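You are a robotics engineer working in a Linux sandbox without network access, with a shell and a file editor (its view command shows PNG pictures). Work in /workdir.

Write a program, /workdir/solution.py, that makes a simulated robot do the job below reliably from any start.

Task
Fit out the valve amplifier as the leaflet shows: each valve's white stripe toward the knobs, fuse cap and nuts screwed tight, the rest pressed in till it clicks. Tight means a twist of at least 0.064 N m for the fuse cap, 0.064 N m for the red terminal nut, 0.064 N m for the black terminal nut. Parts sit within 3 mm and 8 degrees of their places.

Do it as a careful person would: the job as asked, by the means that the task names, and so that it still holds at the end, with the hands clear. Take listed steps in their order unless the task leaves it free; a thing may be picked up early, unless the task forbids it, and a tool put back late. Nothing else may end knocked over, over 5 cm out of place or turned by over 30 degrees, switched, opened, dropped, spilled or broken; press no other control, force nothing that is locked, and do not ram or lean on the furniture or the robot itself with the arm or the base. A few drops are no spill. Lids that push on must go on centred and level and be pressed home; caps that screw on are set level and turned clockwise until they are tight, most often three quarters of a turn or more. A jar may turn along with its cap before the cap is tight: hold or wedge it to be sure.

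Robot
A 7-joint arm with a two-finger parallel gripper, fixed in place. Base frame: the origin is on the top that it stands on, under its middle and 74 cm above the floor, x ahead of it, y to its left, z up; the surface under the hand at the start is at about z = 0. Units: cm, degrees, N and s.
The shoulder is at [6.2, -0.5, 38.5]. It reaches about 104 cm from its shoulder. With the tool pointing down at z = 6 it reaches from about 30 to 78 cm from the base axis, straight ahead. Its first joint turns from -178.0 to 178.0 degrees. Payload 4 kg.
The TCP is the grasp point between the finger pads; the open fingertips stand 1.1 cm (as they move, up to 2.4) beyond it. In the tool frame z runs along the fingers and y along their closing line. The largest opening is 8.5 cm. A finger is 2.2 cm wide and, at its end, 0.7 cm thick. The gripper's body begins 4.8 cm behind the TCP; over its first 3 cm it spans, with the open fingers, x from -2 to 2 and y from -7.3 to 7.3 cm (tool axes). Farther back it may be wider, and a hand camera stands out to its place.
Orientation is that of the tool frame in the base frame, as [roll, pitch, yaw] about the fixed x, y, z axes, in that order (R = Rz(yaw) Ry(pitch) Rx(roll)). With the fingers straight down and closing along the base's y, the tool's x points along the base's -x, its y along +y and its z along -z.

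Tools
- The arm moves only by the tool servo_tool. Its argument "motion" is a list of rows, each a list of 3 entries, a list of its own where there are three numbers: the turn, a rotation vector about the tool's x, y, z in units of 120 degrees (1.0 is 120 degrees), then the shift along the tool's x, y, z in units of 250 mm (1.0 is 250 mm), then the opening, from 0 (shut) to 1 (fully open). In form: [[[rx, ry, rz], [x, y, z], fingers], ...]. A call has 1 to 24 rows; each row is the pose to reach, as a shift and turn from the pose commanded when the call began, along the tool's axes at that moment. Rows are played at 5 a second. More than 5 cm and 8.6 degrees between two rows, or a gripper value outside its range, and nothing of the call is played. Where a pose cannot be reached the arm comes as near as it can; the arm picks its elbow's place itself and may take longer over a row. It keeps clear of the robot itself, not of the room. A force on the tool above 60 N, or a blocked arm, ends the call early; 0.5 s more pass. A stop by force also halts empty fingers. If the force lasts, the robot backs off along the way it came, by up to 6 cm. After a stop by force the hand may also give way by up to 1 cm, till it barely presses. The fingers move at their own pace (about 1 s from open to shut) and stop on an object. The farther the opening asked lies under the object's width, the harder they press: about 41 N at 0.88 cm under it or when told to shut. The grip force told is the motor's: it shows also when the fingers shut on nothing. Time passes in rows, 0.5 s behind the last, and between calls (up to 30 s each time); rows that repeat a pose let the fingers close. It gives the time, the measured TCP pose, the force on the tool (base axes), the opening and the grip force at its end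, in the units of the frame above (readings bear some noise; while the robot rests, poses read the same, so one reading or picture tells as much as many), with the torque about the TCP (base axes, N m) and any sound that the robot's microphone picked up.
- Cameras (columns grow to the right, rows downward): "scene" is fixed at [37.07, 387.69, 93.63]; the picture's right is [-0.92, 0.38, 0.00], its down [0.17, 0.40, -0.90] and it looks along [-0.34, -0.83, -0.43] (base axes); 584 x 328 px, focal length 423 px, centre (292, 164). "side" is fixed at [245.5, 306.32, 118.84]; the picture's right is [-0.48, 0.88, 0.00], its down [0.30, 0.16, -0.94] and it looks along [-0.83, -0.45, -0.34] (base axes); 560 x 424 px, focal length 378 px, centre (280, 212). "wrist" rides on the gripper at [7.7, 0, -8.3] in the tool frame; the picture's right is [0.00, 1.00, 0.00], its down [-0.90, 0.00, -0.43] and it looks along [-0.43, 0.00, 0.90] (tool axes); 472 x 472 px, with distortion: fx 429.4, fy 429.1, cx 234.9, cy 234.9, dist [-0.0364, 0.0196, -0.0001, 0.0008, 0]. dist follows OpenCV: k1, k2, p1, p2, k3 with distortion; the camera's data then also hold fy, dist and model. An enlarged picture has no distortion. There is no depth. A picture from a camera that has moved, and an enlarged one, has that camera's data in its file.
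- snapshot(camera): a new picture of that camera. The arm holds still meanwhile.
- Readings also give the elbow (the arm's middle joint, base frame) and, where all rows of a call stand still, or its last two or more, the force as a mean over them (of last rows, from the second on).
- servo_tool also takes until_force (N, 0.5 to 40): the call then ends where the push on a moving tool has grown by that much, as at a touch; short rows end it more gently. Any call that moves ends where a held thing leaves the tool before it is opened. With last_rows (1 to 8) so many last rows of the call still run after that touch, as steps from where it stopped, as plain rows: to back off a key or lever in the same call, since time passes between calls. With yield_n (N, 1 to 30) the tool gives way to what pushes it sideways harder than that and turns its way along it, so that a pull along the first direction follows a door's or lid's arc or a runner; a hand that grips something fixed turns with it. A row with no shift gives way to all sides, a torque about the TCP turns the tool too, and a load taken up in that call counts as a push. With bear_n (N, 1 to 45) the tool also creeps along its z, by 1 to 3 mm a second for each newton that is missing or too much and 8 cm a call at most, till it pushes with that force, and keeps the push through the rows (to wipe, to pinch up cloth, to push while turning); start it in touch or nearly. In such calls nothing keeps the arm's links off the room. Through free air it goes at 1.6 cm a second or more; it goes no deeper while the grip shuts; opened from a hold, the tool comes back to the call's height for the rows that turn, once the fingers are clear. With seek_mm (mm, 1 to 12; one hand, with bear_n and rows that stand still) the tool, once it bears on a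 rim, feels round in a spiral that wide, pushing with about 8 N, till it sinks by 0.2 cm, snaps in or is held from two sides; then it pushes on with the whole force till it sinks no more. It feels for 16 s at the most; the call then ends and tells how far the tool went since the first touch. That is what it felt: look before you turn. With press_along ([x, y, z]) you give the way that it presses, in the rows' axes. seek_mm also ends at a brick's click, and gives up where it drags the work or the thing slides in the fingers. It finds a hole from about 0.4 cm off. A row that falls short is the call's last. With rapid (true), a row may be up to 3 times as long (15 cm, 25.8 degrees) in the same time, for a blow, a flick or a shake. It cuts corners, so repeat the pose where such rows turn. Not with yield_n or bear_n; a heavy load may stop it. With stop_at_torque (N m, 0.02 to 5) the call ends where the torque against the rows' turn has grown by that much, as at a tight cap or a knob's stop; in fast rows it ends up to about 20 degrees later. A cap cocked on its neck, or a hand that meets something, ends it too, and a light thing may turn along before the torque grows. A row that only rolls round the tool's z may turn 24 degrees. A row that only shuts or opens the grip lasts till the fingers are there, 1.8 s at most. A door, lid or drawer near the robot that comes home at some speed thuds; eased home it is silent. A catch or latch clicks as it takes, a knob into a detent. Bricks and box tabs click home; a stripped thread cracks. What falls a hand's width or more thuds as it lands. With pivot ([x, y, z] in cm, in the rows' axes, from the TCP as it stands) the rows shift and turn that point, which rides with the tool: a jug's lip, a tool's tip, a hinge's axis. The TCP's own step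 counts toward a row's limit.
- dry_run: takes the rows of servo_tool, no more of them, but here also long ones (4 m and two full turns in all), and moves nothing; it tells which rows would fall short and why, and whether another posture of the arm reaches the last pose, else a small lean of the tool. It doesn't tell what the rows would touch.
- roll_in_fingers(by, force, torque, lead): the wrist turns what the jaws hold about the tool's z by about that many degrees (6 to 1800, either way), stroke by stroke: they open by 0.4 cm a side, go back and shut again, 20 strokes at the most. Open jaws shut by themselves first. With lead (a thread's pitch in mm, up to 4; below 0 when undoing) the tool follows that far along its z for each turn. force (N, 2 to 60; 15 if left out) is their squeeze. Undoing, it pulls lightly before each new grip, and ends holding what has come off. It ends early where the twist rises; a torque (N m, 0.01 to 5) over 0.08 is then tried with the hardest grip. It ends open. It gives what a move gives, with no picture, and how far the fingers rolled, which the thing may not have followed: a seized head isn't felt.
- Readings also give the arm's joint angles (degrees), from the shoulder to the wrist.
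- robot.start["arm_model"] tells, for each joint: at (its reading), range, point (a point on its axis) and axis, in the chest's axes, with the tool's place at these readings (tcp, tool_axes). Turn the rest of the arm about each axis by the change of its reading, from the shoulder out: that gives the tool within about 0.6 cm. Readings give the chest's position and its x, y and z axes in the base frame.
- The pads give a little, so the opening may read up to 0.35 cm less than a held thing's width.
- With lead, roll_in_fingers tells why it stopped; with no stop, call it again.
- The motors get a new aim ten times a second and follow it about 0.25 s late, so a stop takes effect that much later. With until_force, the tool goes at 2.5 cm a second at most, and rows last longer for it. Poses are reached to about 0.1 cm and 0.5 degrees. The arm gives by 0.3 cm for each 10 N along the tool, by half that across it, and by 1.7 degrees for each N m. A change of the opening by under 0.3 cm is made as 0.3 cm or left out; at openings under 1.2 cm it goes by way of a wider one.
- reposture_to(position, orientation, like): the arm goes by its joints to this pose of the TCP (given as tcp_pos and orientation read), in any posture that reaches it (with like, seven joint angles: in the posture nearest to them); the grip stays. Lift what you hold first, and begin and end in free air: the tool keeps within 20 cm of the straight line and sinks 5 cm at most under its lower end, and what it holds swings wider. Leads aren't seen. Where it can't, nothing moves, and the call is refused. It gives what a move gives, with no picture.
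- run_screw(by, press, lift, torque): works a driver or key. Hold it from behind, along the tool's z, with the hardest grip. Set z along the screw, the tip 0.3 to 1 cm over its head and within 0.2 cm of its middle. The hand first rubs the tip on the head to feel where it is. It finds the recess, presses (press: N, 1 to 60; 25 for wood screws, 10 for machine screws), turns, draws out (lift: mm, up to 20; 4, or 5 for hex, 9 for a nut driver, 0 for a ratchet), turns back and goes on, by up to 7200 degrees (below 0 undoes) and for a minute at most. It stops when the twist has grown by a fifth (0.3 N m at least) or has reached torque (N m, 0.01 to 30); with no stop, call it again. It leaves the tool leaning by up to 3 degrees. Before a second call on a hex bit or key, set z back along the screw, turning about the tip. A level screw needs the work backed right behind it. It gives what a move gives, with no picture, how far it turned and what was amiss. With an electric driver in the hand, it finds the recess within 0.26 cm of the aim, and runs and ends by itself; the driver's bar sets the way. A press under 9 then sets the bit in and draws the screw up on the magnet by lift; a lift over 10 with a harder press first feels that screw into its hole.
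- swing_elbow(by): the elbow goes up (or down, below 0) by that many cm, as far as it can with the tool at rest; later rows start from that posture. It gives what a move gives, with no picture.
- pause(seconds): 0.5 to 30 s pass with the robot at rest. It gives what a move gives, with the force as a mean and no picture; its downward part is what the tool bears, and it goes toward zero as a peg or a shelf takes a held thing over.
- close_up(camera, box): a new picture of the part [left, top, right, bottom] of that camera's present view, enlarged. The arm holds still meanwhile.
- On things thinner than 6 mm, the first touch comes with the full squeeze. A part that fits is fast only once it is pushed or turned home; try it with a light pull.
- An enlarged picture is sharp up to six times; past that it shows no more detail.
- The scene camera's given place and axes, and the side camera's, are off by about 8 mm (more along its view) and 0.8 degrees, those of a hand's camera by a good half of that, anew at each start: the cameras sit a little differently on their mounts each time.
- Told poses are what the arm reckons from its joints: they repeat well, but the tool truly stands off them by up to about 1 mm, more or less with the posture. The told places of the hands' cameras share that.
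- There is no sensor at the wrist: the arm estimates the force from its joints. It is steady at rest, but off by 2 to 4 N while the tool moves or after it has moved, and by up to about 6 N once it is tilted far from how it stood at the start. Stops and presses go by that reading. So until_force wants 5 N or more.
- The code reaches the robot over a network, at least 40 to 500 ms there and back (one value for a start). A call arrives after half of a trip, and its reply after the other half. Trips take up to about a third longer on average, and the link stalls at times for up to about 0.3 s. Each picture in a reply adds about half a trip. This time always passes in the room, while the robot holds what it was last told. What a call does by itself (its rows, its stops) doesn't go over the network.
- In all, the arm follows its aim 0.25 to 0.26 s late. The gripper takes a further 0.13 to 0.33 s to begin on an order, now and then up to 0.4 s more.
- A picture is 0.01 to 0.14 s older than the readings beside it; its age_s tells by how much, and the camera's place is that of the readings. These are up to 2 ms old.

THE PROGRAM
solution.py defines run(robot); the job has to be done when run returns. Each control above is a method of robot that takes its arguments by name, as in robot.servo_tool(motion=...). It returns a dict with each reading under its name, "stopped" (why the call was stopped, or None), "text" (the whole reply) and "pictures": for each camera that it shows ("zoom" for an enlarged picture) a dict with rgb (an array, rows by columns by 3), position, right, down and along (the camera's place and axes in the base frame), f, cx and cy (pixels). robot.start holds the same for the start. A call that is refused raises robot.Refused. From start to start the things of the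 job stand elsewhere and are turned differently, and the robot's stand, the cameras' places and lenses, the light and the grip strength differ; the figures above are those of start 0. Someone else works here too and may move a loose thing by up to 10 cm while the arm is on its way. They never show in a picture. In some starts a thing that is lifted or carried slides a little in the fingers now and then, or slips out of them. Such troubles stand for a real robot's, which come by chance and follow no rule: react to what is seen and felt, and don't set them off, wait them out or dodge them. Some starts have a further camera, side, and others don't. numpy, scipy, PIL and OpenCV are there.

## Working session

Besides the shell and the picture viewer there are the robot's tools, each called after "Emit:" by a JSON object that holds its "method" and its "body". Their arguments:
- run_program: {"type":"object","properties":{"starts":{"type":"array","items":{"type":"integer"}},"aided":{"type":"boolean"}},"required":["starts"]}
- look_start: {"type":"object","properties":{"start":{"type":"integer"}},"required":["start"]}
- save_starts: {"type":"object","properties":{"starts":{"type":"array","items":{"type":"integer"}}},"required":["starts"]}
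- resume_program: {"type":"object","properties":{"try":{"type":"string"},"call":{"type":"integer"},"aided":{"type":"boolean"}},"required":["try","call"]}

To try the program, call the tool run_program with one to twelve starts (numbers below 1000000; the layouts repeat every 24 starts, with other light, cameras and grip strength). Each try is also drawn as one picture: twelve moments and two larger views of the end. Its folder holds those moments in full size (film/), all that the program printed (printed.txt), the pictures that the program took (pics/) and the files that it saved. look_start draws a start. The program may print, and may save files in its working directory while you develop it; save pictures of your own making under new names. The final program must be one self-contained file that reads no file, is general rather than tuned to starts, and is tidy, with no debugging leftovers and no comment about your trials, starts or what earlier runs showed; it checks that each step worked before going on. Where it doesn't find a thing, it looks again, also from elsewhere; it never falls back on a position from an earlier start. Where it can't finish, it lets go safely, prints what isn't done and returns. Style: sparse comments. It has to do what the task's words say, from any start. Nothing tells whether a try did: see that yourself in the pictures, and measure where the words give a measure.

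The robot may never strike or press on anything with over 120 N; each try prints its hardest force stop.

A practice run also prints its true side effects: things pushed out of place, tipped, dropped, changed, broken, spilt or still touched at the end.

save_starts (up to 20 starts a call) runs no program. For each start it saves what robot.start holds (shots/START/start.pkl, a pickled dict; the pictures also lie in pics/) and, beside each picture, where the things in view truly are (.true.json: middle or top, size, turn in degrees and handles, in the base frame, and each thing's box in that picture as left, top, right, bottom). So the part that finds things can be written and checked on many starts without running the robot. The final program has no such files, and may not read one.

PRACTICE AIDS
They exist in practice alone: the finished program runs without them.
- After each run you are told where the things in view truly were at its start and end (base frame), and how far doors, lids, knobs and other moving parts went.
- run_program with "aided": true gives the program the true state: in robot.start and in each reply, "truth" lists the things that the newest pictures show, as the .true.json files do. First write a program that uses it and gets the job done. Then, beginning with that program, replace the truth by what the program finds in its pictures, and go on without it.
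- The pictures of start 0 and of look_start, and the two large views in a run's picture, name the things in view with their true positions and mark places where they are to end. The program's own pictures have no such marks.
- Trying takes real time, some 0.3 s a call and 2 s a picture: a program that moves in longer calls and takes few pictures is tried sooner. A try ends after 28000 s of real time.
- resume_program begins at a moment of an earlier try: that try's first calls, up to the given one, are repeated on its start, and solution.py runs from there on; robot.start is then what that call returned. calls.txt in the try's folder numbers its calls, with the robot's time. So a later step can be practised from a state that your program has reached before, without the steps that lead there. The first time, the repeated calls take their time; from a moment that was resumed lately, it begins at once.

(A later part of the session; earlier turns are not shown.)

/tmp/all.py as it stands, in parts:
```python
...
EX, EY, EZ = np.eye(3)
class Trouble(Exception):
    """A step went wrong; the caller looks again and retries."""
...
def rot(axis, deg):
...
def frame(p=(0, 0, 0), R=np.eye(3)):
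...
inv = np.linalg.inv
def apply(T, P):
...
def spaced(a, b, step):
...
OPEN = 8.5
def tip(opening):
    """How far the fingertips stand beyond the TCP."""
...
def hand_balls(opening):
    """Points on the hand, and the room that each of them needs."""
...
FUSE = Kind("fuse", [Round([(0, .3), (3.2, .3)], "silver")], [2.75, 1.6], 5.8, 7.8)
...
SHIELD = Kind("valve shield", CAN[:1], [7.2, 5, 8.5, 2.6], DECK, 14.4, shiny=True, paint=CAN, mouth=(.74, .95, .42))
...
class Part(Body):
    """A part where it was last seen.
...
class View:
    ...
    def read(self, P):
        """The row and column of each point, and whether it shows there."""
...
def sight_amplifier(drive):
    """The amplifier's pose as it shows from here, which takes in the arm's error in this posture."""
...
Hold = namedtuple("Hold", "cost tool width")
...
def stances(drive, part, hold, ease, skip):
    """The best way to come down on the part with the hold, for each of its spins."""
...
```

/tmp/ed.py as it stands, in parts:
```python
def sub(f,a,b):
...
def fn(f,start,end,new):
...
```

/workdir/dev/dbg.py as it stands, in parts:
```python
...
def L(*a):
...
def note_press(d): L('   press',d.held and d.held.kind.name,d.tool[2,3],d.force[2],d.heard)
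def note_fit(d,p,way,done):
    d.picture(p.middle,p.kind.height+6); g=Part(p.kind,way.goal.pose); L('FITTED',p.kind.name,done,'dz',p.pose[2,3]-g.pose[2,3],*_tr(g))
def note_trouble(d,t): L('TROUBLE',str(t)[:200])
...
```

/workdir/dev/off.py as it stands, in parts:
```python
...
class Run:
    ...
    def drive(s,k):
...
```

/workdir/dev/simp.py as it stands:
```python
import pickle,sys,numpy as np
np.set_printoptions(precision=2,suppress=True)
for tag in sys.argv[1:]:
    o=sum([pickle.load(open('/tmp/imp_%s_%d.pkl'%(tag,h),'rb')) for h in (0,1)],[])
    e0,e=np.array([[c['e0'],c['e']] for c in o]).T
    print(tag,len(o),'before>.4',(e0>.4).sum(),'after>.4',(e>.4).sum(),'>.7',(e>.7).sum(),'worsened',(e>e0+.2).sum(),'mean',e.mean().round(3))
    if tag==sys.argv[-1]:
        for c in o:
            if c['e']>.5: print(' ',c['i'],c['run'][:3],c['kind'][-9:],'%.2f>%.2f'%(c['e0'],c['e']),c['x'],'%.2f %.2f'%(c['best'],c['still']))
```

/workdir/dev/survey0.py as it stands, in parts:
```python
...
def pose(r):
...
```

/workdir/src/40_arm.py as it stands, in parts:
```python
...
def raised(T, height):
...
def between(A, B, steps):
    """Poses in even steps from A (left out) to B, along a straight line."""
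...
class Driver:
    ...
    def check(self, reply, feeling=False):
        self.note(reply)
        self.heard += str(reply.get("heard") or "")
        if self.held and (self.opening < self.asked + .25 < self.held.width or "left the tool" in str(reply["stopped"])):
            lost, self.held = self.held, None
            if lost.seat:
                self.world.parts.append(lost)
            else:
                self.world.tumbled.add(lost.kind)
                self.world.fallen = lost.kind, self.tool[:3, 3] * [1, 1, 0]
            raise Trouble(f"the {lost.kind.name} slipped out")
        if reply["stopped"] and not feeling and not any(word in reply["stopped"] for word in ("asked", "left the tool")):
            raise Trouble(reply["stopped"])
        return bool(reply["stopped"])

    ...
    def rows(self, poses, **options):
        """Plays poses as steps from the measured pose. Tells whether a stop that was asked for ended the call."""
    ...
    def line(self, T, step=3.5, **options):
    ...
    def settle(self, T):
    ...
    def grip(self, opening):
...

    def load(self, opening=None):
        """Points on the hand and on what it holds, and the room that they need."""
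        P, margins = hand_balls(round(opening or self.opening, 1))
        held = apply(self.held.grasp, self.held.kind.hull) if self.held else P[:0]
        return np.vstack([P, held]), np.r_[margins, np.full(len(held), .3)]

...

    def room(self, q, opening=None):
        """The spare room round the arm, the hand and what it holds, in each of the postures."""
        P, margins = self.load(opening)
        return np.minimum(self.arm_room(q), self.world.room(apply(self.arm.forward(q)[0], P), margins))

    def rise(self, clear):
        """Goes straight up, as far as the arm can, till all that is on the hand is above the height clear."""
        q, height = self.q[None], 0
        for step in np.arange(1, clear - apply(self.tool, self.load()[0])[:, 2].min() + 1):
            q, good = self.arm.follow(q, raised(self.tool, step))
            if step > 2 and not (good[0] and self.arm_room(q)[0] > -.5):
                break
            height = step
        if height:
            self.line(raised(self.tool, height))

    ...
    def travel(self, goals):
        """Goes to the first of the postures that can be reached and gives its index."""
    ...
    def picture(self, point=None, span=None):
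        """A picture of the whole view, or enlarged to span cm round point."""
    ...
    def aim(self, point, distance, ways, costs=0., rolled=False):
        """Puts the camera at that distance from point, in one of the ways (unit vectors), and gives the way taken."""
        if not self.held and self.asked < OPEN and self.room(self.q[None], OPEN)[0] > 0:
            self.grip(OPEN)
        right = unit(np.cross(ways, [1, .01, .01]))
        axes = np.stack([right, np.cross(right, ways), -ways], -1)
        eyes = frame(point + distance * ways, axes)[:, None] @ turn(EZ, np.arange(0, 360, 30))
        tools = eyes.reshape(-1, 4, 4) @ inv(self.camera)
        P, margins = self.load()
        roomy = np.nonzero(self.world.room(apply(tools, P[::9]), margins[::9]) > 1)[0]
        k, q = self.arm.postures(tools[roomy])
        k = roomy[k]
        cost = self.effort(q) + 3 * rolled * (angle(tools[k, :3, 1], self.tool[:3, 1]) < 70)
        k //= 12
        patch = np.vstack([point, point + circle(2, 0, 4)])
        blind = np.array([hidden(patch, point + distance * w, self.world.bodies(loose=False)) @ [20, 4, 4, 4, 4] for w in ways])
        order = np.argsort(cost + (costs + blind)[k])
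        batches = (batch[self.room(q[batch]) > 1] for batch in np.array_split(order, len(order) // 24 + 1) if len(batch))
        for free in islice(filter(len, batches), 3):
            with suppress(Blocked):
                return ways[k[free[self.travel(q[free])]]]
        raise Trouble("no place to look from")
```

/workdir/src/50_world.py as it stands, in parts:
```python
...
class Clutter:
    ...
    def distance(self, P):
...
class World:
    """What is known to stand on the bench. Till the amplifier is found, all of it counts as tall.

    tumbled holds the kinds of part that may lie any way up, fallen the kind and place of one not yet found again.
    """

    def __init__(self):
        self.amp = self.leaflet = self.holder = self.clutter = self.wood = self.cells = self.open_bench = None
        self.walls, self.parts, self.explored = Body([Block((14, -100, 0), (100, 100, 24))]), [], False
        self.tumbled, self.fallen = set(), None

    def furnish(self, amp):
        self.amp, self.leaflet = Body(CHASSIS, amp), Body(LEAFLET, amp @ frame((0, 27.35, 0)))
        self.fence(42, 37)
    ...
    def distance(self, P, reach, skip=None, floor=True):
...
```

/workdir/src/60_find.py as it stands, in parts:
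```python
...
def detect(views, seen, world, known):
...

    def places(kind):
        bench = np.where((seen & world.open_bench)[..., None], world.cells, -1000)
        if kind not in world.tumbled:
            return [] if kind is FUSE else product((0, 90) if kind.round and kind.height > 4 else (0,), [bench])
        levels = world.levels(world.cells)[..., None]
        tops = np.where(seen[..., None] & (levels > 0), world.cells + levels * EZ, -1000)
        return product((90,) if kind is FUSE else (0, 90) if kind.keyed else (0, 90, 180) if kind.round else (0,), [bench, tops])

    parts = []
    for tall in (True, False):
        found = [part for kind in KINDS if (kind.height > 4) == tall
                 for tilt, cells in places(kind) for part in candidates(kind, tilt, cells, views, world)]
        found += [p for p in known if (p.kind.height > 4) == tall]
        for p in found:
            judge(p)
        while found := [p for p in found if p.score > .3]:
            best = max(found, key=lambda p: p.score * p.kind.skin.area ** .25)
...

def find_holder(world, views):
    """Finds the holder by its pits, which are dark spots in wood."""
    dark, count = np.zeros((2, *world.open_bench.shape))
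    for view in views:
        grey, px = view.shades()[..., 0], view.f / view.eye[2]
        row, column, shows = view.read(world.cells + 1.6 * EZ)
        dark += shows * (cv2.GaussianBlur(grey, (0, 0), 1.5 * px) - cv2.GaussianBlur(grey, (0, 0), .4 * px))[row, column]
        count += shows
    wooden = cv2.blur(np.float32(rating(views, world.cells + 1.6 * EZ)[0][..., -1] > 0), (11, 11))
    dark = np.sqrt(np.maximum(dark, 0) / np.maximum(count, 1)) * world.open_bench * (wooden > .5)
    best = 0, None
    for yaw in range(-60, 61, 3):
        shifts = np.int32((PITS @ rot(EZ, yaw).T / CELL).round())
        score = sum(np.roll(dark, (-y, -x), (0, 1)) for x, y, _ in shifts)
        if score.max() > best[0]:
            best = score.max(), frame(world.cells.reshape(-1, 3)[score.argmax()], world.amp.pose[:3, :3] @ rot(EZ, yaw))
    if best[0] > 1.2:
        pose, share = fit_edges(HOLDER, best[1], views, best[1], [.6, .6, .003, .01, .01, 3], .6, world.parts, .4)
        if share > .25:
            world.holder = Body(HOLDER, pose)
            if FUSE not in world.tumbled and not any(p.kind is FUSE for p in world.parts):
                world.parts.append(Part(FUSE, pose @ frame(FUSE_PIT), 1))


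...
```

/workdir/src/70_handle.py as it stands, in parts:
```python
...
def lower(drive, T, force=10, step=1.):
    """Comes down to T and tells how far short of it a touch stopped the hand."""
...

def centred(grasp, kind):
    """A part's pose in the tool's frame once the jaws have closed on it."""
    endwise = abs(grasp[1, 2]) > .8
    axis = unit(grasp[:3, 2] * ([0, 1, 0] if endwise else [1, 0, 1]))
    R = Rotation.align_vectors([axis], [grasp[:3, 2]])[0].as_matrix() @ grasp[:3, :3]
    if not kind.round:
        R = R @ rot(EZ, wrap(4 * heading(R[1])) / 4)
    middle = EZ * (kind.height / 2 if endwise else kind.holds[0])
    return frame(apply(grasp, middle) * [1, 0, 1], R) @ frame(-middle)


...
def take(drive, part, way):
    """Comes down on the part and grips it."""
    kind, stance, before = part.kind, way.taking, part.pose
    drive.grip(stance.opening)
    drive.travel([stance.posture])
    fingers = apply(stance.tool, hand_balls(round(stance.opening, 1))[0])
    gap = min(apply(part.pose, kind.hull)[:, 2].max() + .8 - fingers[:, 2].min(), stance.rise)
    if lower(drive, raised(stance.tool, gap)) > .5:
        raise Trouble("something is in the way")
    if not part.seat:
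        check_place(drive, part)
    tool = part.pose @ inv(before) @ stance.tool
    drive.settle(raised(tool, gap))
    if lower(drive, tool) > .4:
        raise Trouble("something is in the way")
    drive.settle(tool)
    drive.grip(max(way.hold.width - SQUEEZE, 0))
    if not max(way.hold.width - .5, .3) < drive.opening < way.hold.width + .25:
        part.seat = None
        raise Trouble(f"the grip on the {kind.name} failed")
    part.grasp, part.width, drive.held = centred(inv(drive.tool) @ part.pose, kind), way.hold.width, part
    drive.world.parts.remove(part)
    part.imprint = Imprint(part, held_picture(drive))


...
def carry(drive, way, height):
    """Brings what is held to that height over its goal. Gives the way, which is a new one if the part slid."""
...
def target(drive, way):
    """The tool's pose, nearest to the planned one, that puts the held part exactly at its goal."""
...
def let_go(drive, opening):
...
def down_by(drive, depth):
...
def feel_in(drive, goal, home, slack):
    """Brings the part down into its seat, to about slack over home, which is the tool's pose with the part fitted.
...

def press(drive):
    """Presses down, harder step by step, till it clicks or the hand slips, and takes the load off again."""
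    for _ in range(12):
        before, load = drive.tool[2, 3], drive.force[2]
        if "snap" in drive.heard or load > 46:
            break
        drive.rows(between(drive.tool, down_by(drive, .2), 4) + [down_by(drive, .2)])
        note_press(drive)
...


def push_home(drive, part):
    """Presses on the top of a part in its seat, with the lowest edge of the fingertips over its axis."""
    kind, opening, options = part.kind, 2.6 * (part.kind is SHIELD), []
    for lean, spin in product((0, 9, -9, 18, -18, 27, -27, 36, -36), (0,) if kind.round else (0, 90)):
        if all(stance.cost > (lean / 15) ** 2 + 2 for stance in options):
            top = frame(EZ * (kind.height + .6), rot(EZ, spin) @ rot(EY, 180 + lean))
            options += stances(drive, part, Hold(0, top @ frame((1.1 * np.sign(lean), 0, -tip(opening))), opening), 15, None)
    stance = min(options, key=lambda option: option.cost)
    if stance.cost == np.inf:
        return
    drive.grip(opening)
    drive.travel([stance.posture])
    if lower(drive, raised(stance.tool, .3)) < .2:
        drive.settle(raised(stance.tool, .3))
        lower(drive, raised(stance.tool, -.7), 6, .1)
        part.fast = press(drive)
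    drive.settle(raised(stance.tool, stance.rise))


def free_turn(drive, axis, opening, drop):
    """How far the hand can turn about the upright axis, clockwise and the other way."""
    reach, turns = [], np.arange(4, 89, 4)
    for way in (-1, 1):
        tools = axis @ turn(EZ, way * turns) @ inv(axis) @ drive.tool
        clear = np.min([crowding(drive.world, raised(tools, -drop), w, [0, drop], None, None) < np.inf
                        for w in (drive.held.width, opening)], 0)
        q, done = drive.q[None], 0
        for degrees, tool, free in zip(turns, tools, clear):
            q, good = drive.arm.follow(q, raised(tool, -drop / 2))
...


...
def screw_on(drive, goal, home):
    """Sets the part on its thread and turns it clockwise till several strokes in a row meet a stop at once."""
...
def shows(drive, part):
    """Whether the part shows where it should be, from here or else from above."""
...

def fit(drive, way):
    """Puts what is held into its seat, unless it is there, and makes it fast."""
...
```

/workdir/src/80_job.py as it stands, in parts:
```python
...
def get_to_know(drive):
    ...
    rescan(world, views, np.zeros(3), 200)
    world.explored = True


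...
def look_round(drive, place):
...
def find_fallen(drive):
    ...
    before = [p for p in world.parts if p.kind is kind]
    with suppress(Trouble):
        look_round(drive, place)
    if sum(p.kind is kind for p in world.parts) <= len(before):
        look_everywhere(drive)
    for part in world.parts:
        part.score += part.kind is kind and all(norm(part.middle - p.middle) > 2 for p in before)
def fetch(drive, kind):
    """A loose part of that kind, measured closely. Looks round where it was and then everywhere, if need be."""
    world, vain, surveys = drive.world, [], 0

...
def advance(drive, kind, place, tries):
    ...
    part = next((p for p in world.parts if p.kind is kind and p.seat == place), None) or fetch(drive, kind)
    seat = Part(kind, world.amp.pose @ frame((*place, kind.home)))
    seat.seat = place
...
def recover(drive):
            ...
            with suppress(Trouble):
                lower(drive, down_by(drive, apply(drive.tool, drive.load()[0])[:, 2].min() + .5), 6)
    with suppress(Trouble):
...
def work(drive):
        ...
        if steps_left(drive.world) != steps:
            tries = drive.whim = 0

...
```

View /workdir/pics/t.png

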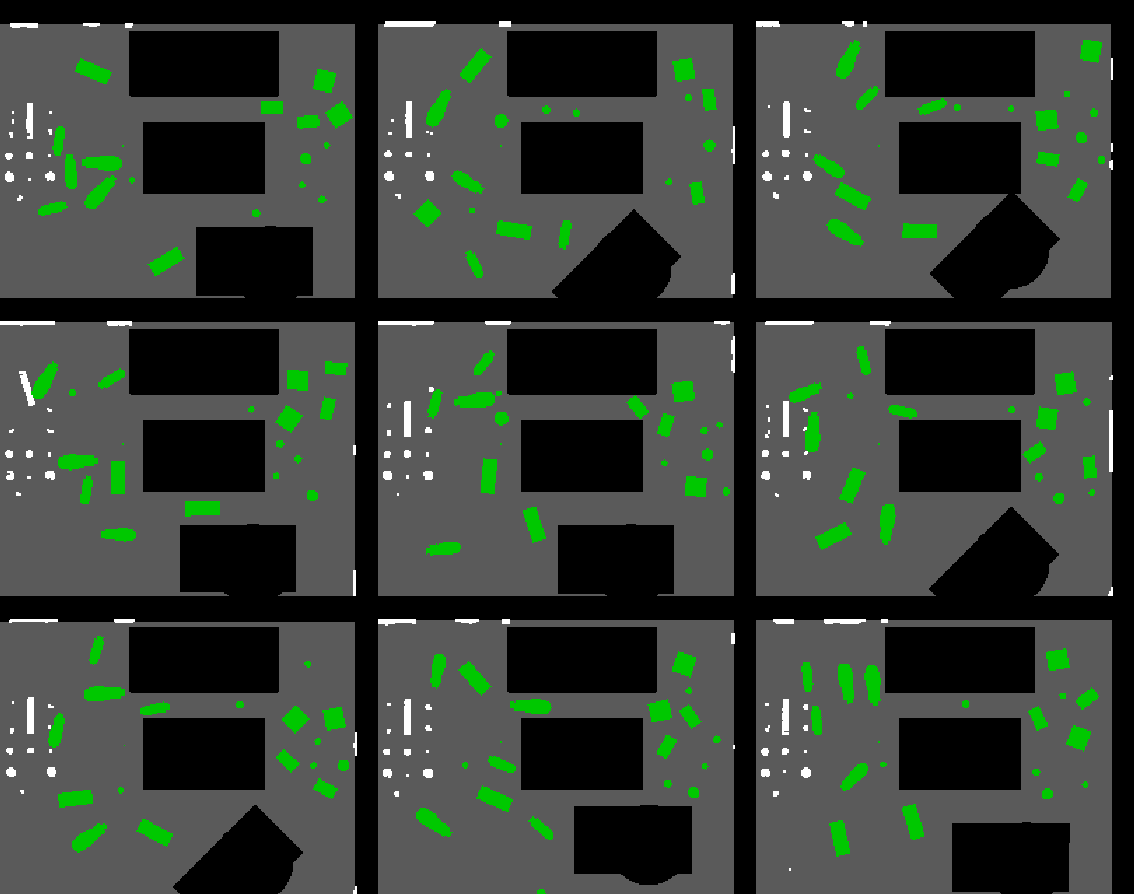

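```bash
cd /workdir && python3 - <<'E'
exec(open('dev/ed.py').read())
# pop and gape
sub('40_arm.py','''        self.heard += str(reply.get("heard") or "")
''','''        sounds = str(reply.get("heard") or "")
        self.heard += sounds
        if "pop" in sounds and (pressed := [p for p in self.world.parts if p.fast and not p.kind.thread and p.kind is not FUSE]):
            near = apply(self.tool, self.load()[0])
            min(pressed, key=lambda p: p.distance(near, 40).min()).fast = False
''')
sub('40_arm.py','''            raise Trouble(f"the {lost.kind.name} slipped out")
''','''            raise Trouble(f"the {lost.kind.name} slipped out")
        if "pop" in sounds:
            raise Trouble("a part came loose")
''')
sub('40_arm.py','''    def load(self, opening=None):
        """Points on the hand and on what it holds, and the room that they need."""
        P, margins = hand_balls(round(opening or self.opening, 1))
''','''    def gape(self, opening):
        """Sets the empty fingers, higher up if they could touch something here."""
        for _ in range(6):
            if abs(opening - self.asked) < .05:
                return
            if min(self.world.room(apply(self.tool, P), margins) for P, margins in
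                   map(hand_balls, spaced(self.opening, opening, 1).round(1))) > .4:
                break
            self.rise(apply(self.tool, self.load()[0])[:, 2].min() + 2.5)
        self.grip(opening)

    def load(self):
        """Points on the hand and on what it holds, and the room that they need."""
        P, margins = hand_balls(round(self.opening, 1))
''')
sub('40_arm.py','''    def room(self, q, opening=None):''','''    def room(self, q):''')
sub('40_arm.py','''self.load(opening)''','''self.load()''')
sub('40_arm.py','''        if not self.held and self.asked < OPEN and self.room(self.q[None], OPEN)[0] > 0:
            self.grip(OPEN)
''','''        if not self.held:
            self.gape(OPEN)
''')
sub('70_handle.py','''    drive.grip(stance.opening)
    drive.travel''','''    drive.gape(stance.opening)
    drive.travel''')
sub('70_handle.py','''        part.seat = None
        raise Trouble(f"the grip on the {kind.name} failed")''','''        part.seat = None
        drive.world.vain.append(part.middle)
        raise Trouble(f"the grip on the {kind.name} failed")''')
fn('70_handle.py','def push_home','def free_turn','''def push_home(drive, part):
    """Presses on the top of a part in its seat, with the lowest edge of the fingertips over its axis.

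    The part is fast if its top is then as low as it should be, and it has clicked or borne the hardest push.
    """
    kind, opening, options = part.kind, 2.6 * (part.kind is SHIELD), []
    part.pose = drive.world.amp.pose @ frame((*part.seat, kind.home))
    for lean, spin in product((0, 9, -9, 18, -18, 27, -27, 36, -36), (0,) if kind.round else (0, 90)):
        if all(stance.cost > (lean / 15) ** 2 + 2 for stance in options):
            top = frame(EZ * (kind.height + .6), rot(EZ, spin) @ rot(EY, 180 + lean))
            options += stances(drive, part, Hold(0, top @ frame((1.1 * np.sign(lean), 0, -tip(opening))), opening), 15, None)
    stance = min(options, key=lambda option: option.cost)
    if stance.cost == np.inf:
        return
    drive.gape(opening)
    drive.travel([stance.posture])
    drive.heard, pushed = "", False
    if lower(drive, raised(stance.tool, .3), 6, .5) < .2:
        drive.settle(raised(stance.tool, .3))
        lower(drive, raised(stance.tool, -.7), 6, .1)
        pushed = press(drive, hardest=True)
    excess = drive.tool[2, 3] - stance.tool[2, 3] + .6
    note_push(drive, part, pushed, excess)
    part.fast, part.pose = pushed and excess < .3, raised(part.pose, max(excess, 0))
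    drive.settle(raised(stance.tool, stance.rise))


''')
fn('70_handle.py','def press(','def push_home','''def press(drive, hardest=False):
    """Presses down, harder step by step, till it clicks or the hand slips, and takes the load off again.

    Tells whether it clicked or, if that is to count, bore the hardest push.
    """
    for _ in range(14):
        before, load = drive.tool[2, 3], drive.force[2]
        if "snap" in drive.heard or load > 46:
            break
        drive.rows(between(drive.tool, down_by(drive, .2), 4) + [down_by(drive, .2)])
        note_press(drive)
        if drive.held and load > 12 and before - drive.tool[2, 3] > .08:
            break
    borne = hardest and drive.force[2] > 44
    if drive.force[2] > 8:
        drive.line(down_by(drive, (4 - drive.force[2]) / 36))
    return "snap" in drive.heard or borne


''')
fn('70_handle.py','def fit(',None,'''def make_fast(drive, part):
    """Sees to a part that has been left in its seat. If it won't stay there, it counts as loose again."""
    if part.kind is FUSE:
        part.fast = shows(drive, part)
    elif not part.fast:
        push_home(drive, part)
    note_fit(drive, part, part.fast)
    if not part.fast:
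        part.seat = None
        drive.world.tumbled.add(part.kind)
        raise Trouble(f"the {part.kind.name} isn't fast")


def fit(drive, way):
    """Puts what is held into its seat, unless it is there, and makes it fast."""
    world, part, kind = drive.world, drive.held, drive.held.kind
    if part.seat:
        home = down_by(drive, part.pose[2, 3] - way.goal.pose[2, 3])
    else:
        way = carry(drive, way, kind.entry - kind.home + 2)
        home = sight_amplifier(drive) @ inv(world.amp.pose) @ target(drive, way)
    drive.heard = ""
    if kind.thread:
        if not screw_on(drive, way.goal, home):
            raise Trouble(f"the {kind.name} isn't tight")
        part.fast = True
    else:
        home = feel_in(drive, way.goal, home, 1 if kind is FUSE else .35)
        # Pressing a short part could let the fingers slip down onto the deck.
        clicked = "snap" in drive.heard or kind.height > 4 and press(drive)
        part.fast = clicked and drive.tool[2, 3] - home[2, 3] < .25
        note_home(drive, clicked, home)
    let_go(drive, min(way.leaving.opening, part.width + (.7 if kind.thread else 1.2)))
    drive.line(raised(drive.tool, way.leaving.rise))
    part.pose = way.goal.pose
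    make_fast(drive, part)
''')
sub('80_job.py','''    seat = Part(kind, world.amp.pose''','''    if part.seat and not kind.thread:
        return make_fast(drive, part)
    seat = Part(kind, world.amp.pose''')
# false finds
sub('50_world.py','''    tumbled holds the kinds of part that may lie any way up, fallen the kind and place of one not yet found again.
''','''    tumbled holds the kinds of part that may lie any way up, fallen the kind and place of one not yet found again.
    vain lists where a grip has failed, and bare tells the cells on which no other things lay at first.
''')
sub('50_world.py','''        self.tumbled, self.fallen = set(), None''','''        self.tumbled, self.fallen, self.vain, self.bare = set(), None, [], True''')
sub('80_job.py','''    world.explored = True''','''    world.explored, world.bare = True, world.clutter.gap > .8''')
sub('80_job.py','''drive.world, [], 0''','''drive.world, list(drive.world.vain), 0''')
sub('80_job.py','''            tries = drive.whim = 0''','''            tries, drive.whim, drive.world.vain = 0, 0, []''')
fn('60_find.py','    def places(kind):','    parts = []','''    def places(kind):
        usual = () if kind is FUSE else (0, 90) if kind.round and kind.height > 4 else (0,)
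        bench, bare = (np.where((seen & world.open_bench & free)[..., None], world.cells, -1000) for free in (True, world.bare))
        if kind not in world.tumbled:
            return product(usual, [bench])
        levels = world.levels(world.cells)[..., None]
        tops = np.where(seen[..., None] & (levels > 0), world.cells + levels * EZ, -1000)
        tilts = (90,) if kind is FUSE else (0, 90) if kind.keyed else (0, 90, 180) if kind.round else (0,)
        return [(tilt, cells) for tilt in tilts for cells in (bench if tilt in usual else bare, tops)]

''')
sub('60_find.py','''            if FUSE not in world.tumbled and not any(p.kind is FUSE for p in world.parts):
                world.parts.append(Part(FUSE, pose @ frame(FUSE_PIT), 1))
''','''            expect_fuse(world)
''')
sub('60_find.py','''def find_holder(''','''def expect_fuse(world):
    """The fuse is too thin to be found upright from afar, so its pit in the holder is always worth a close look."""
    if world.holder and not any(p.kind is FUSE and (p.seat or not p.lying) for p in world.parts):
        world.parts.append(Part(FUSE, world.holder.pose @ frame(FUSE_PIT), 1))


def find_holder(''')
sub('80_job.py','''    with suppress(Trouble):
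        look_round(drive, place)
''','''    with suppress(Trouble):
        look_round(drive, place)
    if kind is FUSE:
        expect_fuse(world)
''')
sub('dev/dbg.py','''def note_fit(d,p,way,done):
    d.picture(p.middle,p.kind.height+6); g=Part(p.kind,way.goal.pose); L(''','''def note_push(d,p,pushed,e): L('  PUSHED',p.kind.name,pushed,d.heard,'excess',e)
def note_home(d,c,h): L('  athome',d.held.kind.name,c,d.tool[2,3]-h[2,3])
def note_fit(d,p,done):
    d.picture(p.middle,p.kind.height+6); g=Part(p.kind,d.world.amp.pose@frame((*p.seat,p.kind.home))); L(''')
E
cat dev/drop.py; grep -n "room(" src/*.py | grep -v "def \|world.room\|arm_room" | cut -c1-140
```

```text
LIMIT=2300
_rg=np.random.default_rng(int(_tm.time()*1000)%100000); _dropped={}
_pool=[s for s in STEPS if s in (STEPS[0],STEPS[2],STEPS[4],STEPS[5],STEPS[6],STEPS[7],STEPS[8],STEPS[9],STEPS[10],STEPS[11],STEPS[14],STEPS[16])]
if 'POOL' in globals(): _pool=[STEPS[k] for k in POOL]
STEPS[:]=[_pool[k] for k in _rg.permutation(len(_pool))]
if STEPS[4:] and (FUSE,(-14,FRONT)) in STEPS and (CAP,(-14,FRONT)) in STEPS: STEPS.remove([(FUSE,(-14,FRONT)),(CAP,(-14,FRONT))][_rg.integers(2)])
_carry=carry
def carry(drive,way,height):
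    k=drive.held.kind
    if _dropped.get(k,0)<1:
        _dropped[k]=1
        drive.line(raised(drive.tool,way.taking.rise))
        stops=drive.route(way.leaving.posture)
        if stops: drive.swing(drive.q+(stops[0]-drive.q)*_rg.random()**2*.9)
        a=_rg.normal(0,1,3)*[1,1,0]*.6; P=[frame(a*j)@drive.tool for j in (1,2,3,4)]; L('DROP',k.name,apply(inv(drive.world.amp.pose),drive.tool[:3,3]))
        r=drive.call('servo_tool',motion=drive.motion(P,drive.held.width+.8)); drive.note(r); drive.grip(drive.asked)
    return _carry(drive,way,height)
def screw_on(drive,goal,home):
    feel_in(drive,goal,home,goal.kind.thread[0]+.12); return True
src/40_arm.py:226:        tight, floor = self.room(ends) - .3, min(20, self.arm.forward(ends)[0][:, 2, 3].min()) - 1.5
src/40_arm.py:234:                (self.room(q[k::4]) > need[k::4]).all() for k in range(min(4, len(q))))
src/40_arm.py:331:        batches = (batch[self.room(q[batch]) > 1] for batch in np.array_split(order, len(order) // 24 + 1) if len(batch))
src/80_job.py:107:        return make_room(drive, part)
```

```bash
cd /workdir && python3 - <<'E'
exec(open('dev/ed.py').read())
fn('40_arm.py','    def gape(','    def load(','''    def gape(self, opening):
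        """Sets the empty fingers: higher up if they could touch something here, and not at all if that is no help."""
        shapes = [hand_balls(width) for width in spaced(self.opening, opening, 1).round(1)]

        def roomy(height):
            return all(self.world.room(apply(raised(self.tool, height), P), margins) > .4 for P, margins in shapes)

        if opening != self.asked:
            self.rise(self.lowest() + next(filter(roomy, range(0, 19, 3)), 0) - .5)
            if roomy(0):
                self.grip(opening)

    def lowest(self):
        return apply(self.tool, self.load()[0])[:, 2].min()

''')
sub('40_arm.py','clear - apply(self.tool, self.load()[0])[:, 2].min() + 1','clear - self.lowest() + 1')
sub('80_job.py','apply(drive.tool, drive.load()[0])[:, 2].min() + .5','drive.lowest() + .5')
sub('70_handle.py','''    drive.gape(stance.opening)
    drive.travel([stance.posture])
''','''    approach(drive, stance, stance.opening)
''')
sub('70_handle.py','''    drive.gape(opening)
    drive.travel([stance.posture])
''','''    approach(drive, stance, opening)
''')
sub('70_handle.py','''def centred(''','''def approach(drive, stance, opening):
    drive.gape(opening)
    drive.travel([stance.posture])
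    if drive.asked != opening:
        drive.grip(opening)


def centred(''')
sub('70_handle.py','raised(stance.tool, .3), 6, .5) < .2','raised(stance.tool, .3), 8, .5) < .2')
open('dev/force.py','w').write('''_mf=make_fast
def make_fast(drive,part):
    if not part.kind.thread and int(abs(drive.robot.start['tcp_pos'][0])*100)%2: part.fast=False
    _mf(drive,part)
''')
E
dev/build.sh dev/dbg.py dev/force.py
```

```text
(no output)
```

Emit:
{"method": "run_program", "body": {"starts": [120,128,129,131,132,134,136,137,138,139], "aided": true}}

```text
start 120: the program ran to its end; ended at 3788 s after 2169 calls; force stops 0; side effects: none; picture: runs/040_start120/film.png
truly, at the start (base frame, cm): fuse middle [47.1, 5.5, 1.6], turned -135.0 degrees; transformer cover middle [15.4, -35.3, 2.9], turned -49.0 degrees; small valve middle [62.5, 18.8, 1.4], turned -2.0 degrees; small valve middle [73.5, 5.9, 1.4], turned -126.0 degrees; valve shield middle [19.7, 8.4, 2.1], turned 17.0 degrees; valve shield middle [35.9, 18.4, 2.1], turned 38.0 degrees; medium valve middle [49.9, -6.9, 1.8], turned -84.0 degrees; large valve middle [65.5, 12.7, 5.9], turned 139.0 degrees; large valve middle [51.8, 19.7, 2.0], turned -84.0 degrees; leaflet middle [47.6, -27.8, 13.3], turned -135.0 degrees; amplifier chassis middle [28.3, -8.5, 5.3], turned -135.0 degrees; valve holder middle [54.5, 7.8, 0.8], turned -135.0 degrees
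truly, at the end (base frame, cm): transformer cover middle [23.8, -21.7, 8.5], turned -135.0 degrees; transformer cover middle [41.5, -4.0, 8.5], turned -135.0 degrees; capacitor middle [35.5, -10.0, 8.7], turned -99.0 degrees; capacitor middle [29.8, -15.7, 8.7], turned -41.0 degrees; fuse cap middle [33.4, 6.2, 8.3], turned 14.0 degrees; red terminal nut middle [17.1, -10.0, 7.1], turned -153.0 degrees; black terminal nut middle [13.7, -13.4, 7.1], turned 170.0 degrees; lamp lens middle [30.0, 2.8, 6.7], turned 33.0 degrees; large knob middle [25.8, -1.3, 6.7], turned 164.0 degrees; small knob middle [21.4, -5.8, 6.7], turned 99.0 degrees; small valve middle [37.3, 1.1, 10.1], turned -135.0 degrees; small valve middle [18.7, -17.5, 10.1], turned -135.0 degrees; valve shield middle [18.7, -17.5, 10.5], turned -58.0 degrees; valve shield middle [37.3, 1.1, 10.5], turned 73.0 degrees; medium valve middle [28.0, -8.2, 10.9], turned -135.0 degrees; large valve middle [32.7, -3.5, 11.8], turned -136.0 degrees

start 128: the program ran to its end; ended at 4478 s after 1970 calls; force stops 0; side effects: none; picture: runs/040_start128/film.png
truly, at the start (base frame, cm): fuse middle [34.4, 37.2, 1.6], turned -90.0 degrees; transformer cover middle [40.0, -24.5, 2.9], turned 58.0 degrees; small valve middle [47.8, 45.9, 1.4], turned 165.0 degrees; small valve middle [54.5, 42.5, 1.4], turned -99.0 degrees; valve shield middle [24.0, 43.8, 2.1], turned -10.0 degrees; valve shield middle [12.6, 24.3, 2.1], turned -87.0 degrees; medium valve middle [11.0, 37.2, 1.8], turned -115.0 degrees; large valve middle [43.1, 61.6, 2.1], turned -80.0 degrees; large valve middle [44.7, 29.4, 2.0], turned -3.0 degrees; leaflet middle [58.4, 14.0, 13.3], turned -90.0 degrees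; valve holder middle [38.0, 44.0, 0.8], turned -90.0 degrees; amplifier chassis middle [31.0, 14.0, 5.3], turned -90.0 degrees
truly, at the end (base frame, cm): transformer cover middle [37.2, 1.5, 8.5], turned -90.0 degrees; transformer cover middle [37.2, 26.5, 8.5], turned 90.0 degrees; capacitor middle [37.2, 10.0, 8.7], turned -34.0 degrees; capacitor middle [37.2, 18.0, 8.7], turned -90.0 degrees; fuse cap middle [24.2, 28.0, 8.3], turned 62.0 degrees; red terminal nut middle [24.2, 5.0, 7.1], turned 45.0 degrees; black terminal nut middle [24.2, 0.2, 7.1], turned -115.0 degrees; lamp lens middle [24.2, 23.2, 6.7], turned -82.0 degrees; large knob middle [24.2, 17.3, 6.7], turned 37.0 degrees; small knob middle [24.2, 11.0, 6.7], turned -49.0 degrees; small valve middle [30.6, 27.2, 10.1], turned -90.0 degrees; small valve middle [30.6, 0.8, 10.1], turned -90.0 degrees; valve shield middle [30.6, 27.2, 10.5], turned 128.0 degrees; valve shield middle [30.6, 0.8, 10.5], turned 166.0 degrees; medium valve middle [30.6, 14.0, 10.9], turned -90.0 degrees; large valve middle [30.6, 7.4, 11.8], turned -90.0 degrees

start 129: the program ran to its end; ended at 3177 s after 1714 calls; force stops 0; side effects: none; picture: runs/040_start129/film.png
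truly, at the start (base frame, cm): fuse middle [50.6, 2.0, 1.6], turned -135.0 degrees; transformer cover middle [21.8, -38.7, 2.9], turned -25.0 degrees; transformer cover middle [10.6, -45.2, 2.9], turned -134.0 degrees; lamp lens middle [46.9, 19.0, 0.8], turned -167.0 degrees; small valve middle [47.7, 7.9, 1.4], turned 124.0 degrees; small valve middle [61.7, 17.9, 1.4], turned 62.0 degrees; valve shield middle [72.5, -4.5, 2.1], turned 149.0 degrees; valve shield middle [39.4, 12.8, 2.1], turned -64.0 degrees; medium valve middle [70.4, 9.0, 1.8], turned 14.0 degrees; large valve middle [31.1, 24.6, 2.0], turned 49.0 degrees; large valve middle [19.9, 11.2, 2.0], turned -26.0 degrees; valve holder middle [58.0, 4.2, 0.8], turned -135.0 degrees; switch tip middle [63.3, 19.5, 0.9], turned -134.0 degrees; thumb wheel middle [68.1, 14.6, 0.4], turned -136.0 degrees; orange knob middle [59.0, 23.6, 0.8], turned -135.0 degrees; thumb wheel middle [72.5, 10.2, 0.4], turned -135.0 degrees
truly, at the end (base frame, cm): transformer cover middle [45.0, -7.6, 8.5], turned 45.0 degrees; transformer cover middle [27.3, -25.2, 8.5], turned 45.0 degrees; capacitor middle [33.4, -19.2, 8.7], turned -11.0 degrees; capacitor middle [39.0, -13.6, 8.7], turned -44.0 degrees; fuse cap middle [36.9, 2.7, 8.3], turned 7.0 degrees; red terminal nut middle [20.6, -13.6, 7.1], turned -25.0 degrees; black terminal nut middle [17.2, -17.0, 7.1], turned -62.0 degrees; lamp lens middle [33.5, -0.7, 6.7], turned -92.0 degrees; large knob middle [29.3, -4.9, 6.7], turned -104.0 degrees; small knob middle [24.9, -9.3, 6.7], turned 2.0 degrees; small valve middle [40.9, -2.4, 10.1], turned -135.0 degrees; small valve middle [22.2, -21.1, 10.1], turned -134.0 degrees; valve shield middle [22.2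, -21.1, 10.5], turned -121.0 degrees; valve shield middle [40.9, -2.4, 10.5], turned -99.0 degrees; medium valve middle [31.5, -11.7, 10.9], turned -135.0 degrees; large valve middle [36.2, -7.1, 11.8], turned -135.0 degrees

start 131: the program ran to its end; ended at 1226 s after 475 calls; force stops 0; side effects: none; picture: runs/040_start131/film.png
truly, at the start (base frame, cm): fuse middle [34.4, 42.2, 1.6], turned -90.0 degrees; transformer cover middle [37.7, -6.7, 2.9], turned 0.0 degrees; transformer cover middle [53.6, -17.4, 2.9], turned -130.0 degrees; black terminal nut middle [44.5, 10.4, 0.9], turned -74.0 degrees; small knob middle [44.8, 3.2, 0.9], turned 135.0 degrees; small valve middle [29.2, 43.2, 1.4], turned 158.0 degrees; valve shield middle [48.0, 45.5, 2.1], turned -98.0 degrees; valve shield middle [21.8, 43.7, 2.1], turned 82.0 degrees; medium valve middle [9.1, 45.5, 1.8], turned 119.0 degrees; large valve middle [44.2, 60.8, 2.1], turned -101.0 degrees; large valve middle [17.0, 60.3, 2.0], turned -146.0 degrees; amplifier chassis middle [31.0, 19.0, 5.3], turned -90.0 degrees; leaflet middle [58.4, 19.0, 13.3], turned -90.0 degrees; valve holder middle [38.0, 49.0, 0.8], turned -90.0 degrees
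truly, at the end (base frame, cm): fuse middle [34.4, 42.2, 1.6], turned -90.0 degrees; transformer cover middle [37.2, 31.5, 8.5], turned 90.0 degrees; transformer cover middle [37.2, 6.5, 8.5], turned 90.0 degrees; capacitor middle [8.0, -11.9, 1.8], turned 1.0 degrees; capacitor middle [37.2, 23.0, 8.7], turned 128.0 degrees; red terminal nut middle [47.3, -6.9, 0.9], turned 46.0 degrees; black terminal nut middle [44.5, 10.4, 0.9], turned -74.0 degrees; lamp lens middle [17.0, 37.3, 0.8], turned -72.0 degrees; large knob middle [25.3, -4.4, 0.9], turned 140.0 degrees; small knob middle [44.8, 3.2, 0.9], turned 135.0 degrees; small valve middle [29.2, 43.2, 1.4], turned 158.0 degrees; valve shield middle [48.0, 45.5, 2.1], turned -98.0 degrees; valve shield middle [21.8, 43.7, 2.1], turned 82.0 degrees; medium valve middle [9.1, 45.5, 1.8], turned 119.0 degrees; large valve middle [44.2, 60.8, 2.1], turned -101.0 degrees; large valve middle [17.0, 60.3, 2.0], turned -146.0 degrees
Not done: capacitor, fuse, fuse cap, red terminal nut, black terminal nut, lamp lens, large knob, small knob, small valve, small valve, valve shield, valve shield, medium valve, large valve, large valve

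start 132: the program ran to its end; ended at 1138 s after 618 calls; force stops 0; side effects: none; picture: runs/040_start132/film.png
truly, at the start (base frame, cm): fuse middle [50.6, 2.0, 1.6], turned -135.0 degrees; transformer cover middle [22.2, -54.5, 2.9], turned -90.0 degrees; small valve middle [44.7, -20.7, 1.4], turned -78.0 degrees; valve shield middle [74.7, -9.9, 2.1], turned 36.0 degrees; valve shield middle [43.0, 30.4, 2.1], turned -79.0 degrees; medium valve middle [51.5, -11.7, 1.8], turned 109.0 degrees; large valve middle [66.3, 16.0, 2.2], turned 148.0 degrees; large valve middle [61.6, -3.5, 2.1], turned -41.0 degrees; leaflet middle [51.2, -31.4, 13.3], turned -135.0 degrees; amplifier chassis middle [31.8, -12.0, 5.3], turned -135.0 degrees
truly, at the end (base frame, cm): transformer cover middle [45.0, -7.6, 8.5], turned 45.0 degrees; transformer cover middle [27.4, -25.2, 8.5], turned 45.0 degrees; capacitor middle [39.0, -13.6, 8.7], turned 82.0 degrees; capacitor middle [33.4, -19.2, 8.7], turned 55.0 degrees; fuse cap middle [36.9, 2.7, 8.3], turned 107.0 degrees; red terminal nut middle [8.1, -8.3, 0.9], turned 166.0 degrees; black terminal nut middle [16.2, -7.2, 0.9], turned -76.0 degrees; lamp lens middle [31.8, 9.9, 0.8], turned -135.0 degrees; large knob middle [4.1, -40.1, 0.9], turned 175.0 degrees; small knob middle [20.9, -43.9, 0.9], turned -116.0 degrees; small valve middle [44.7, -20.7, 1.4], turned -78.0 degrees; small valve middle [44.4, 8.2, 1.4], turned 77.0 degrees; valve shield middle [74.7, -9.9, 2.1], turned 36.0 degrees; valve shield middle [43.0, 30.4, 2.1], turned -79.0 degrees; medium valve middle [51.5, -11.7, 1.8], turned 109.0 degrees; large valve middle [66.3, 16.0, 2.2], turned 148.0 degrees
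Stopped: no red terminal nut is in sight.
Not done: red terminal nut, black terminal nut, lamp lens, large knob, small knob, small valve, small valve, valve shield, valve shield, medium valve, large valve, large valve

start 134: the program ran to its end; ended at 3698 s after 1770 calls; force stops 0; side effects: none; picture: runs/040_start134/film.png
truly, at the start (base frame, cm): valve shield middle [31.8, 27.6, 2.1], turned 127.0 degrees; valve shield middle [42.3, 18.8, 4.9], turned -120.0 degrees; medium valve middle [40.4, 10.3, 5.0], turned -28.0 degrees; large valve middle [68.7, -6.2, 2.0], turned -72.0 degrees; large valve middle [23.2, 15.2, 2.0], turned 87.0 degrees; leaflet middle [47.6, -27.8, 13.3], turned -135.0 degrees; amplifier chassis middle [28.3, -8.5, 5.3], turned -135.0 degrees
truly, at the end (base frame, cm): transformer cover middle [41.5, -4.1, 8.5], turned 45.0 degrees; transformer cover middle [23.8, -21.7, 8.5], turned -135.0 degrees; capacitor middle [29.8, -15.7, 8.7], turned 14.0 degrees; capacitor middle [35.5, -10.1, 8.7], turned -60.0 degrees; fuse cap middle [33.4, 6.2, 8.3], turned -116.0 degrees; red terminal nut middle [17.1, -10.0, 7.1], turned 94.0 degrees; black terminal nut middle [13.7, -13.4, 7.1], turned -77.0 degrees; lamp lens middle [30.0, 2.8, 6.7], turned -149.0 degrees; large knob middle [25.8, -1.4, 6.7], turned 92.0 degrees; small knob middle [21.4, -5.8, 6.7], turned -50.0 degrees; small valve middle [37.3, 1.1, 10.2], turned -136.0 degrees; small valve middle [18.7, -17.5, 10.1], turned -135.0 degrees; valve shield middle [37.3, 1.1, 10.5], turned -103.0 degrees; valve shield middle [41.0, 19.1, 4.9], turned -95.0 degrees; medium valve middle [40.4, 10.3, 5.0], turned -28.0 degrees; large valve middle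 [68.7, -6.2, 2.0], turned -72.0 degrees
Stopped: no valve shield is in sight.
Not done: valve shield, medium valve, large valve, large valve

start 136: the program ran to its end; ended at 3817 s after 2038 calls; force stops 0; side effects: none; picture: runs/040_start136/film.png
truly, at the start (base frame, cm): lamp lens middle [44.2, -10.9, 0.8], turned -175.0 degrees; valve shield middle [35.9, 32.4, 2.1], turned 78.0 degrees; valve shield middle [46.8, 19.0, 2.1], turned 156.0 degrees; medium valve middle [18.1, 7.5, 1.8], turned -85.0 degrees; large valve middle [69.7, 4.9, 2.0], turned 119.0 degrees; large valve middle [62.3, -5.8, 2.0], turned -108.0 degrees; leaflet middle [44.1, -31.4, 13.3], turned -135.0 degrees; amplifier chassis middle [24.7, -12.0, 5.3], turned -135.0 degrees
truly, at the end (base frame, cm): transformer cover middle [38.0, -7.6, 8.5], turned 45.0 degrees; transformer cover middle [20.3, -25.3, 8.5], turned -135.0 degrees; capacitor middle [32.0, -13.6, 8.7], turned 60.0 degrees; capacitor middle [26.3, -19.2, 8.7], turned 30.0 degrees; fuse cap middle [29.8, 2.7, 8.3], turned -100.0 degrees; red terminal nut middle [13.6, -13.6, 7.1], turned -65.0 degrees; black terminal nut middle [10.2, -17.0, 7.1], turned -70.0 degrees; lamp lens middle [26.4, -0.7, 6.7], turned -100.0 degrees; large knob middle [22.3, -4.9, 6.7], turned 148.0 degrees; small knob middle [17.8, -9.3, 6.7], turned -163.0 degrees; small valve middle [33.8, -2.4, 10.1], turned -136.0 degrees; small valve middle [15.1, -21.1, 10.1], turned -135.0 degrees; valve shield middle [15.1, -21.1, 10.5], turned -133.0 degrees; valve shield middle [33.8, -2.4, 10.5], turned 91.0 degrees; medium valve middle [24.5, -11.7, 10.9], turned -135.0 degrees; large valve middle [29.1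, -7.1, 11.8], turned -135.0 degrees

start 137: the program ran to its end; ended at 2875 s after 1533 calls; force stops 0; side effects: none; picture: runs/040_start137/film.png
truly, at the start (base frame, cm): fuse middle [47.8, 4.1, 1.6], turned -137.0 degrees; small valve middle [46.5, 16.8, 1.4], turned -12.0 degrees; valve shield middle [45.6, 32.8, 2.1], turned 108.0 degrees; valve shield middle [22.5, 5.8, 2.1], turned 75.0 degrees; medium valve middle [40.5, 24.2, 1.8], turned -60.0 degrees; large valve middle [65.1, -4.7, 2.0], turned 162.0 degrees; valve holder middle [55.2, 6.1, 0.8], turned -137.0 degrees; switch tip middle [63.2, 19.4, 0.9], turned -135.0 degrees; thumb wheel middle [68.2, 14.5, 0.4], turned -135.0 degrees; orange knob middle [59.0, 23.6, 0.8], turned -135.0 degrees; thumb wheel middle [72.5, 10.2, 0.4], turned -135.0 degrees; cap nut middle [67.3, 23.5, 0.8], turned -135.0 degrees; tailpiece middle [74.4, 16.4, 0.6], turned -135.0 degrees; black knob middle [63.1, 27.7, 0.8], turned -135.0 degrees; amplifier chassis middle [31.8, -12.0, 5.3], turned -135.0 degrees; cap nut middle [71.4, 27.6, 0.8], turned -135.0 degrees
truly, at the end (base frame, cm): transformer cover middle [45.0, -7.6, 8.5], turned -135.0 degrees; transformer cover middle [27.4, -25.2, 8.5], turned -135.0 degrees; capacitor middle [33.4, -19.2, 8.7], turned 75.0 degrees; capacitor middle [39.0, -13.6, 8.7], turned -110.0 degrees; fuse cap middle [36.9, 2.7, 8.3], turned 75.0 degrees; red terminal nut middle [20.6, -13.6, 7.1], turned 168.0 degrees; black terminal nut middle [17.2, -17.0, 7.1], turned 12.0 degrees; lamp lens middle [33.5, -0.7, 6.7], turned 163.0 degrees; large knob middle [29.3, -4.9, 6.7], turned 94.0 degrees; small knob middle [24.9, -9.3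, 6.7], turned -41.0 degrees; small valve middle [40.9, -2.4, 10.1], turned -136.0 degrees; small valve middle [22.2, -21.1, 10.1], turned -135.0 degrees; valve shield middle [40.9, -2.4, 10.5], turned 148.0 degrees; valve shield middle [22.2, -21.1, 10.5], turned -18.0 degrees; medium valve middle [31.5, -11.7, 10.9], turned -135.0 degrees; large valve middle [36.2, -7.1, 11.8], turned -135.0 degrees

start 138: the program ran to its end; ended at 3711 s after 1869 calls; force stops 0; side effects: none; picture: runs/040_start138/film.png
truly, at the start (base frame, cm): fuse middle [35.8, 39.5, 1.6], turned -94.0 degrees; transformer cover middle [40.6, -23.6, 2.9], turned 40.0 degrees; lamp lens middle [20.3, 62.4, 0.8], turned 76.0 degrees; small valve middle [15.8, 37.9, 1.4], turned -161.0 degrees; small valve middle [30.0, 47.1, 1.4], turned -7.0 degrees; valve shield middle [14.7, 56.0, 2.1], turned -82.0 degrees; valve shield middle [10.2, 25.7, 2.1], turned 42.0 degrees; medium valve middle [24.7, 44.1, 1.8], turned -1.0 degrees; large valve middle [48.6, 53.7, 2.0], turned -3.0 degrees; large valve middle [52.1, 43.5, 2.0], turned -49.0 degrees; orange knob middle [25.0, 58.4, 0.8], turned -90.0 degrees; black knob middle [19.5, 67.0, 0.8], turned -90.0 degrees; black knob middle [25.0, 64.2, 0.8], turned -90.0 degrees; switch tip middle [31.0, 58.4, 0.9], turned -90.0 degrees
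truly, at the end (base frame, cm): transformer cover middle [37.2, 1.5, 8.5], turned -91.0 degrees; transformer cover middle [37.2, 26.5, 8.5], turned -90.0 degrees; capacitor middle [37.2, 18.0, 8.7], turned -132.0 degrees; capacitor middle [37.2, 10.0, 8.7], turned -32.0 degrees; fuse cap middle [24.2, 28.0, 8.3], turned 88.0 degrees; red terminal nut middle [24.2, 5.0, 7.1], turned 28.0 degrees; black terminal nut middle [24.2, 0.2, 7.1], turned -131.0 degrees; lamp lens middle [24.2, 23.2, 6.7], turned 86.0 degrees; large knob middle [24.2, 17.3, 6.7], turned -31.0 degrees; small knob middle [24.2, 11.0, 6.7], turned -128.0 degrees; small valve middle [30.6, 27.2, 10.1], turned -90.0 degrees; small valve middle [30.6, 0.8, 10.1], turned -90.0 degrees; valve shield middle [30.6, 27.2, 10.5], turned -60.0 degrees; valve shield middle [30.6, 0.8, 10.5], turned 7.0 degrees; medium valve middle [30.6, 14.0, 10.9], turned -90.0 degrees; large valve middle [30.6, 20.6, 11.8], turned -90.0 degrees

start 139: the program ran to its end; ended at 3367 s after 1748 calls; force stops 0; side effects: none; picture: runs/040_start139/film.png
truly, at the start (base frame, cm): transformer cover middle [30.2, -43.1, 2.9], turned -51.0 degrees; transformer cover middle [18.7, -40.5, 2.9], turned -47.0 degrees; capacitor middle [5.9, -19.4, 1.8], turned -140.0 degrees; lamp lens middle [41.2, 20.8, 0.8], turned -42.0 degrees; small valve middle [45.9, 31.5, 1.4], turned 98.0 degrees; small valve middle [69.8, 19.3, 1.4], turned 140.0 degrees; valve shield middle [83.0, -0.2, 2.1], turned -31.0 degrees; valve shield middle [55.6, 17.1, 2.1], turned 39.0 degrees; medium valve middle [69.6, -2.4, 1.8], turned -61.0 degrees; large valve middle [48.4, 11.6, 2.0], turned -133.0 degrees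; large valve middle [59.3, 0.4, 6.3], turned -135.0 degrees; black knob middle [64.7, 37.1, 0.8], turned -135.0 degrees; orange knob middle [62.5, 27.1, 0.8], turned -135.0 degrees; black knob middle [66.6, 31.2, 0.8], turned -135.0 degrees; switch tip middle [66.8, 22.9, 0.9], turned -135.0 degrees; orange knob middle [70.7, 35.3, 0.8], turned -135.0 degrees
truly, at the end (base frame, cm): transformer cover middle [30.9, -21.7, 8.5], turned 45.0 degrees; transformer cover middle [48.6, -4.0, 8.5], turned 45.0 degrees; capacitor middle [42.6, -10.0, 8.7], turned -105.0 degrees; capacitor middle [36.9, -15.7, 8.7], turned -38.0 degrees; fuse cap middle [40.4, 6.2, 8.3], turned -75.0 degrees; red terminal nut middle [24.2, -10.0, 7.1], turned 155.0 degrees; black terminal nut middle [20.8, -13.4, 7.1], turned 169.0 degrees; lamp lens middle [37.0, 2.8, 6.7], turned -87.0 degrees; large knob middle [32.9, -1.3, 6.7], turned -45.0 degrees; small knob middle [28.4, -5.8, 6.7], turned 34.0 degrees; small valve middle [25.7, -17.5, 10.1], turned -135.0 degrees; small valve middle [44.4, 1.1, 10.1], turned -135.0 degrees; valve shield middle [25.7, -17.5, 10.5], turned 1.0 degrees; valve shield middle [44.4, 1.1, 10.5], turned -76.0 degrees; medium valve middle [35.1, -8.2, 10.9], turned -135.0 degrees; large valve middle [39.7, -3.5, 11.8], turned -136.0 degrees
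```

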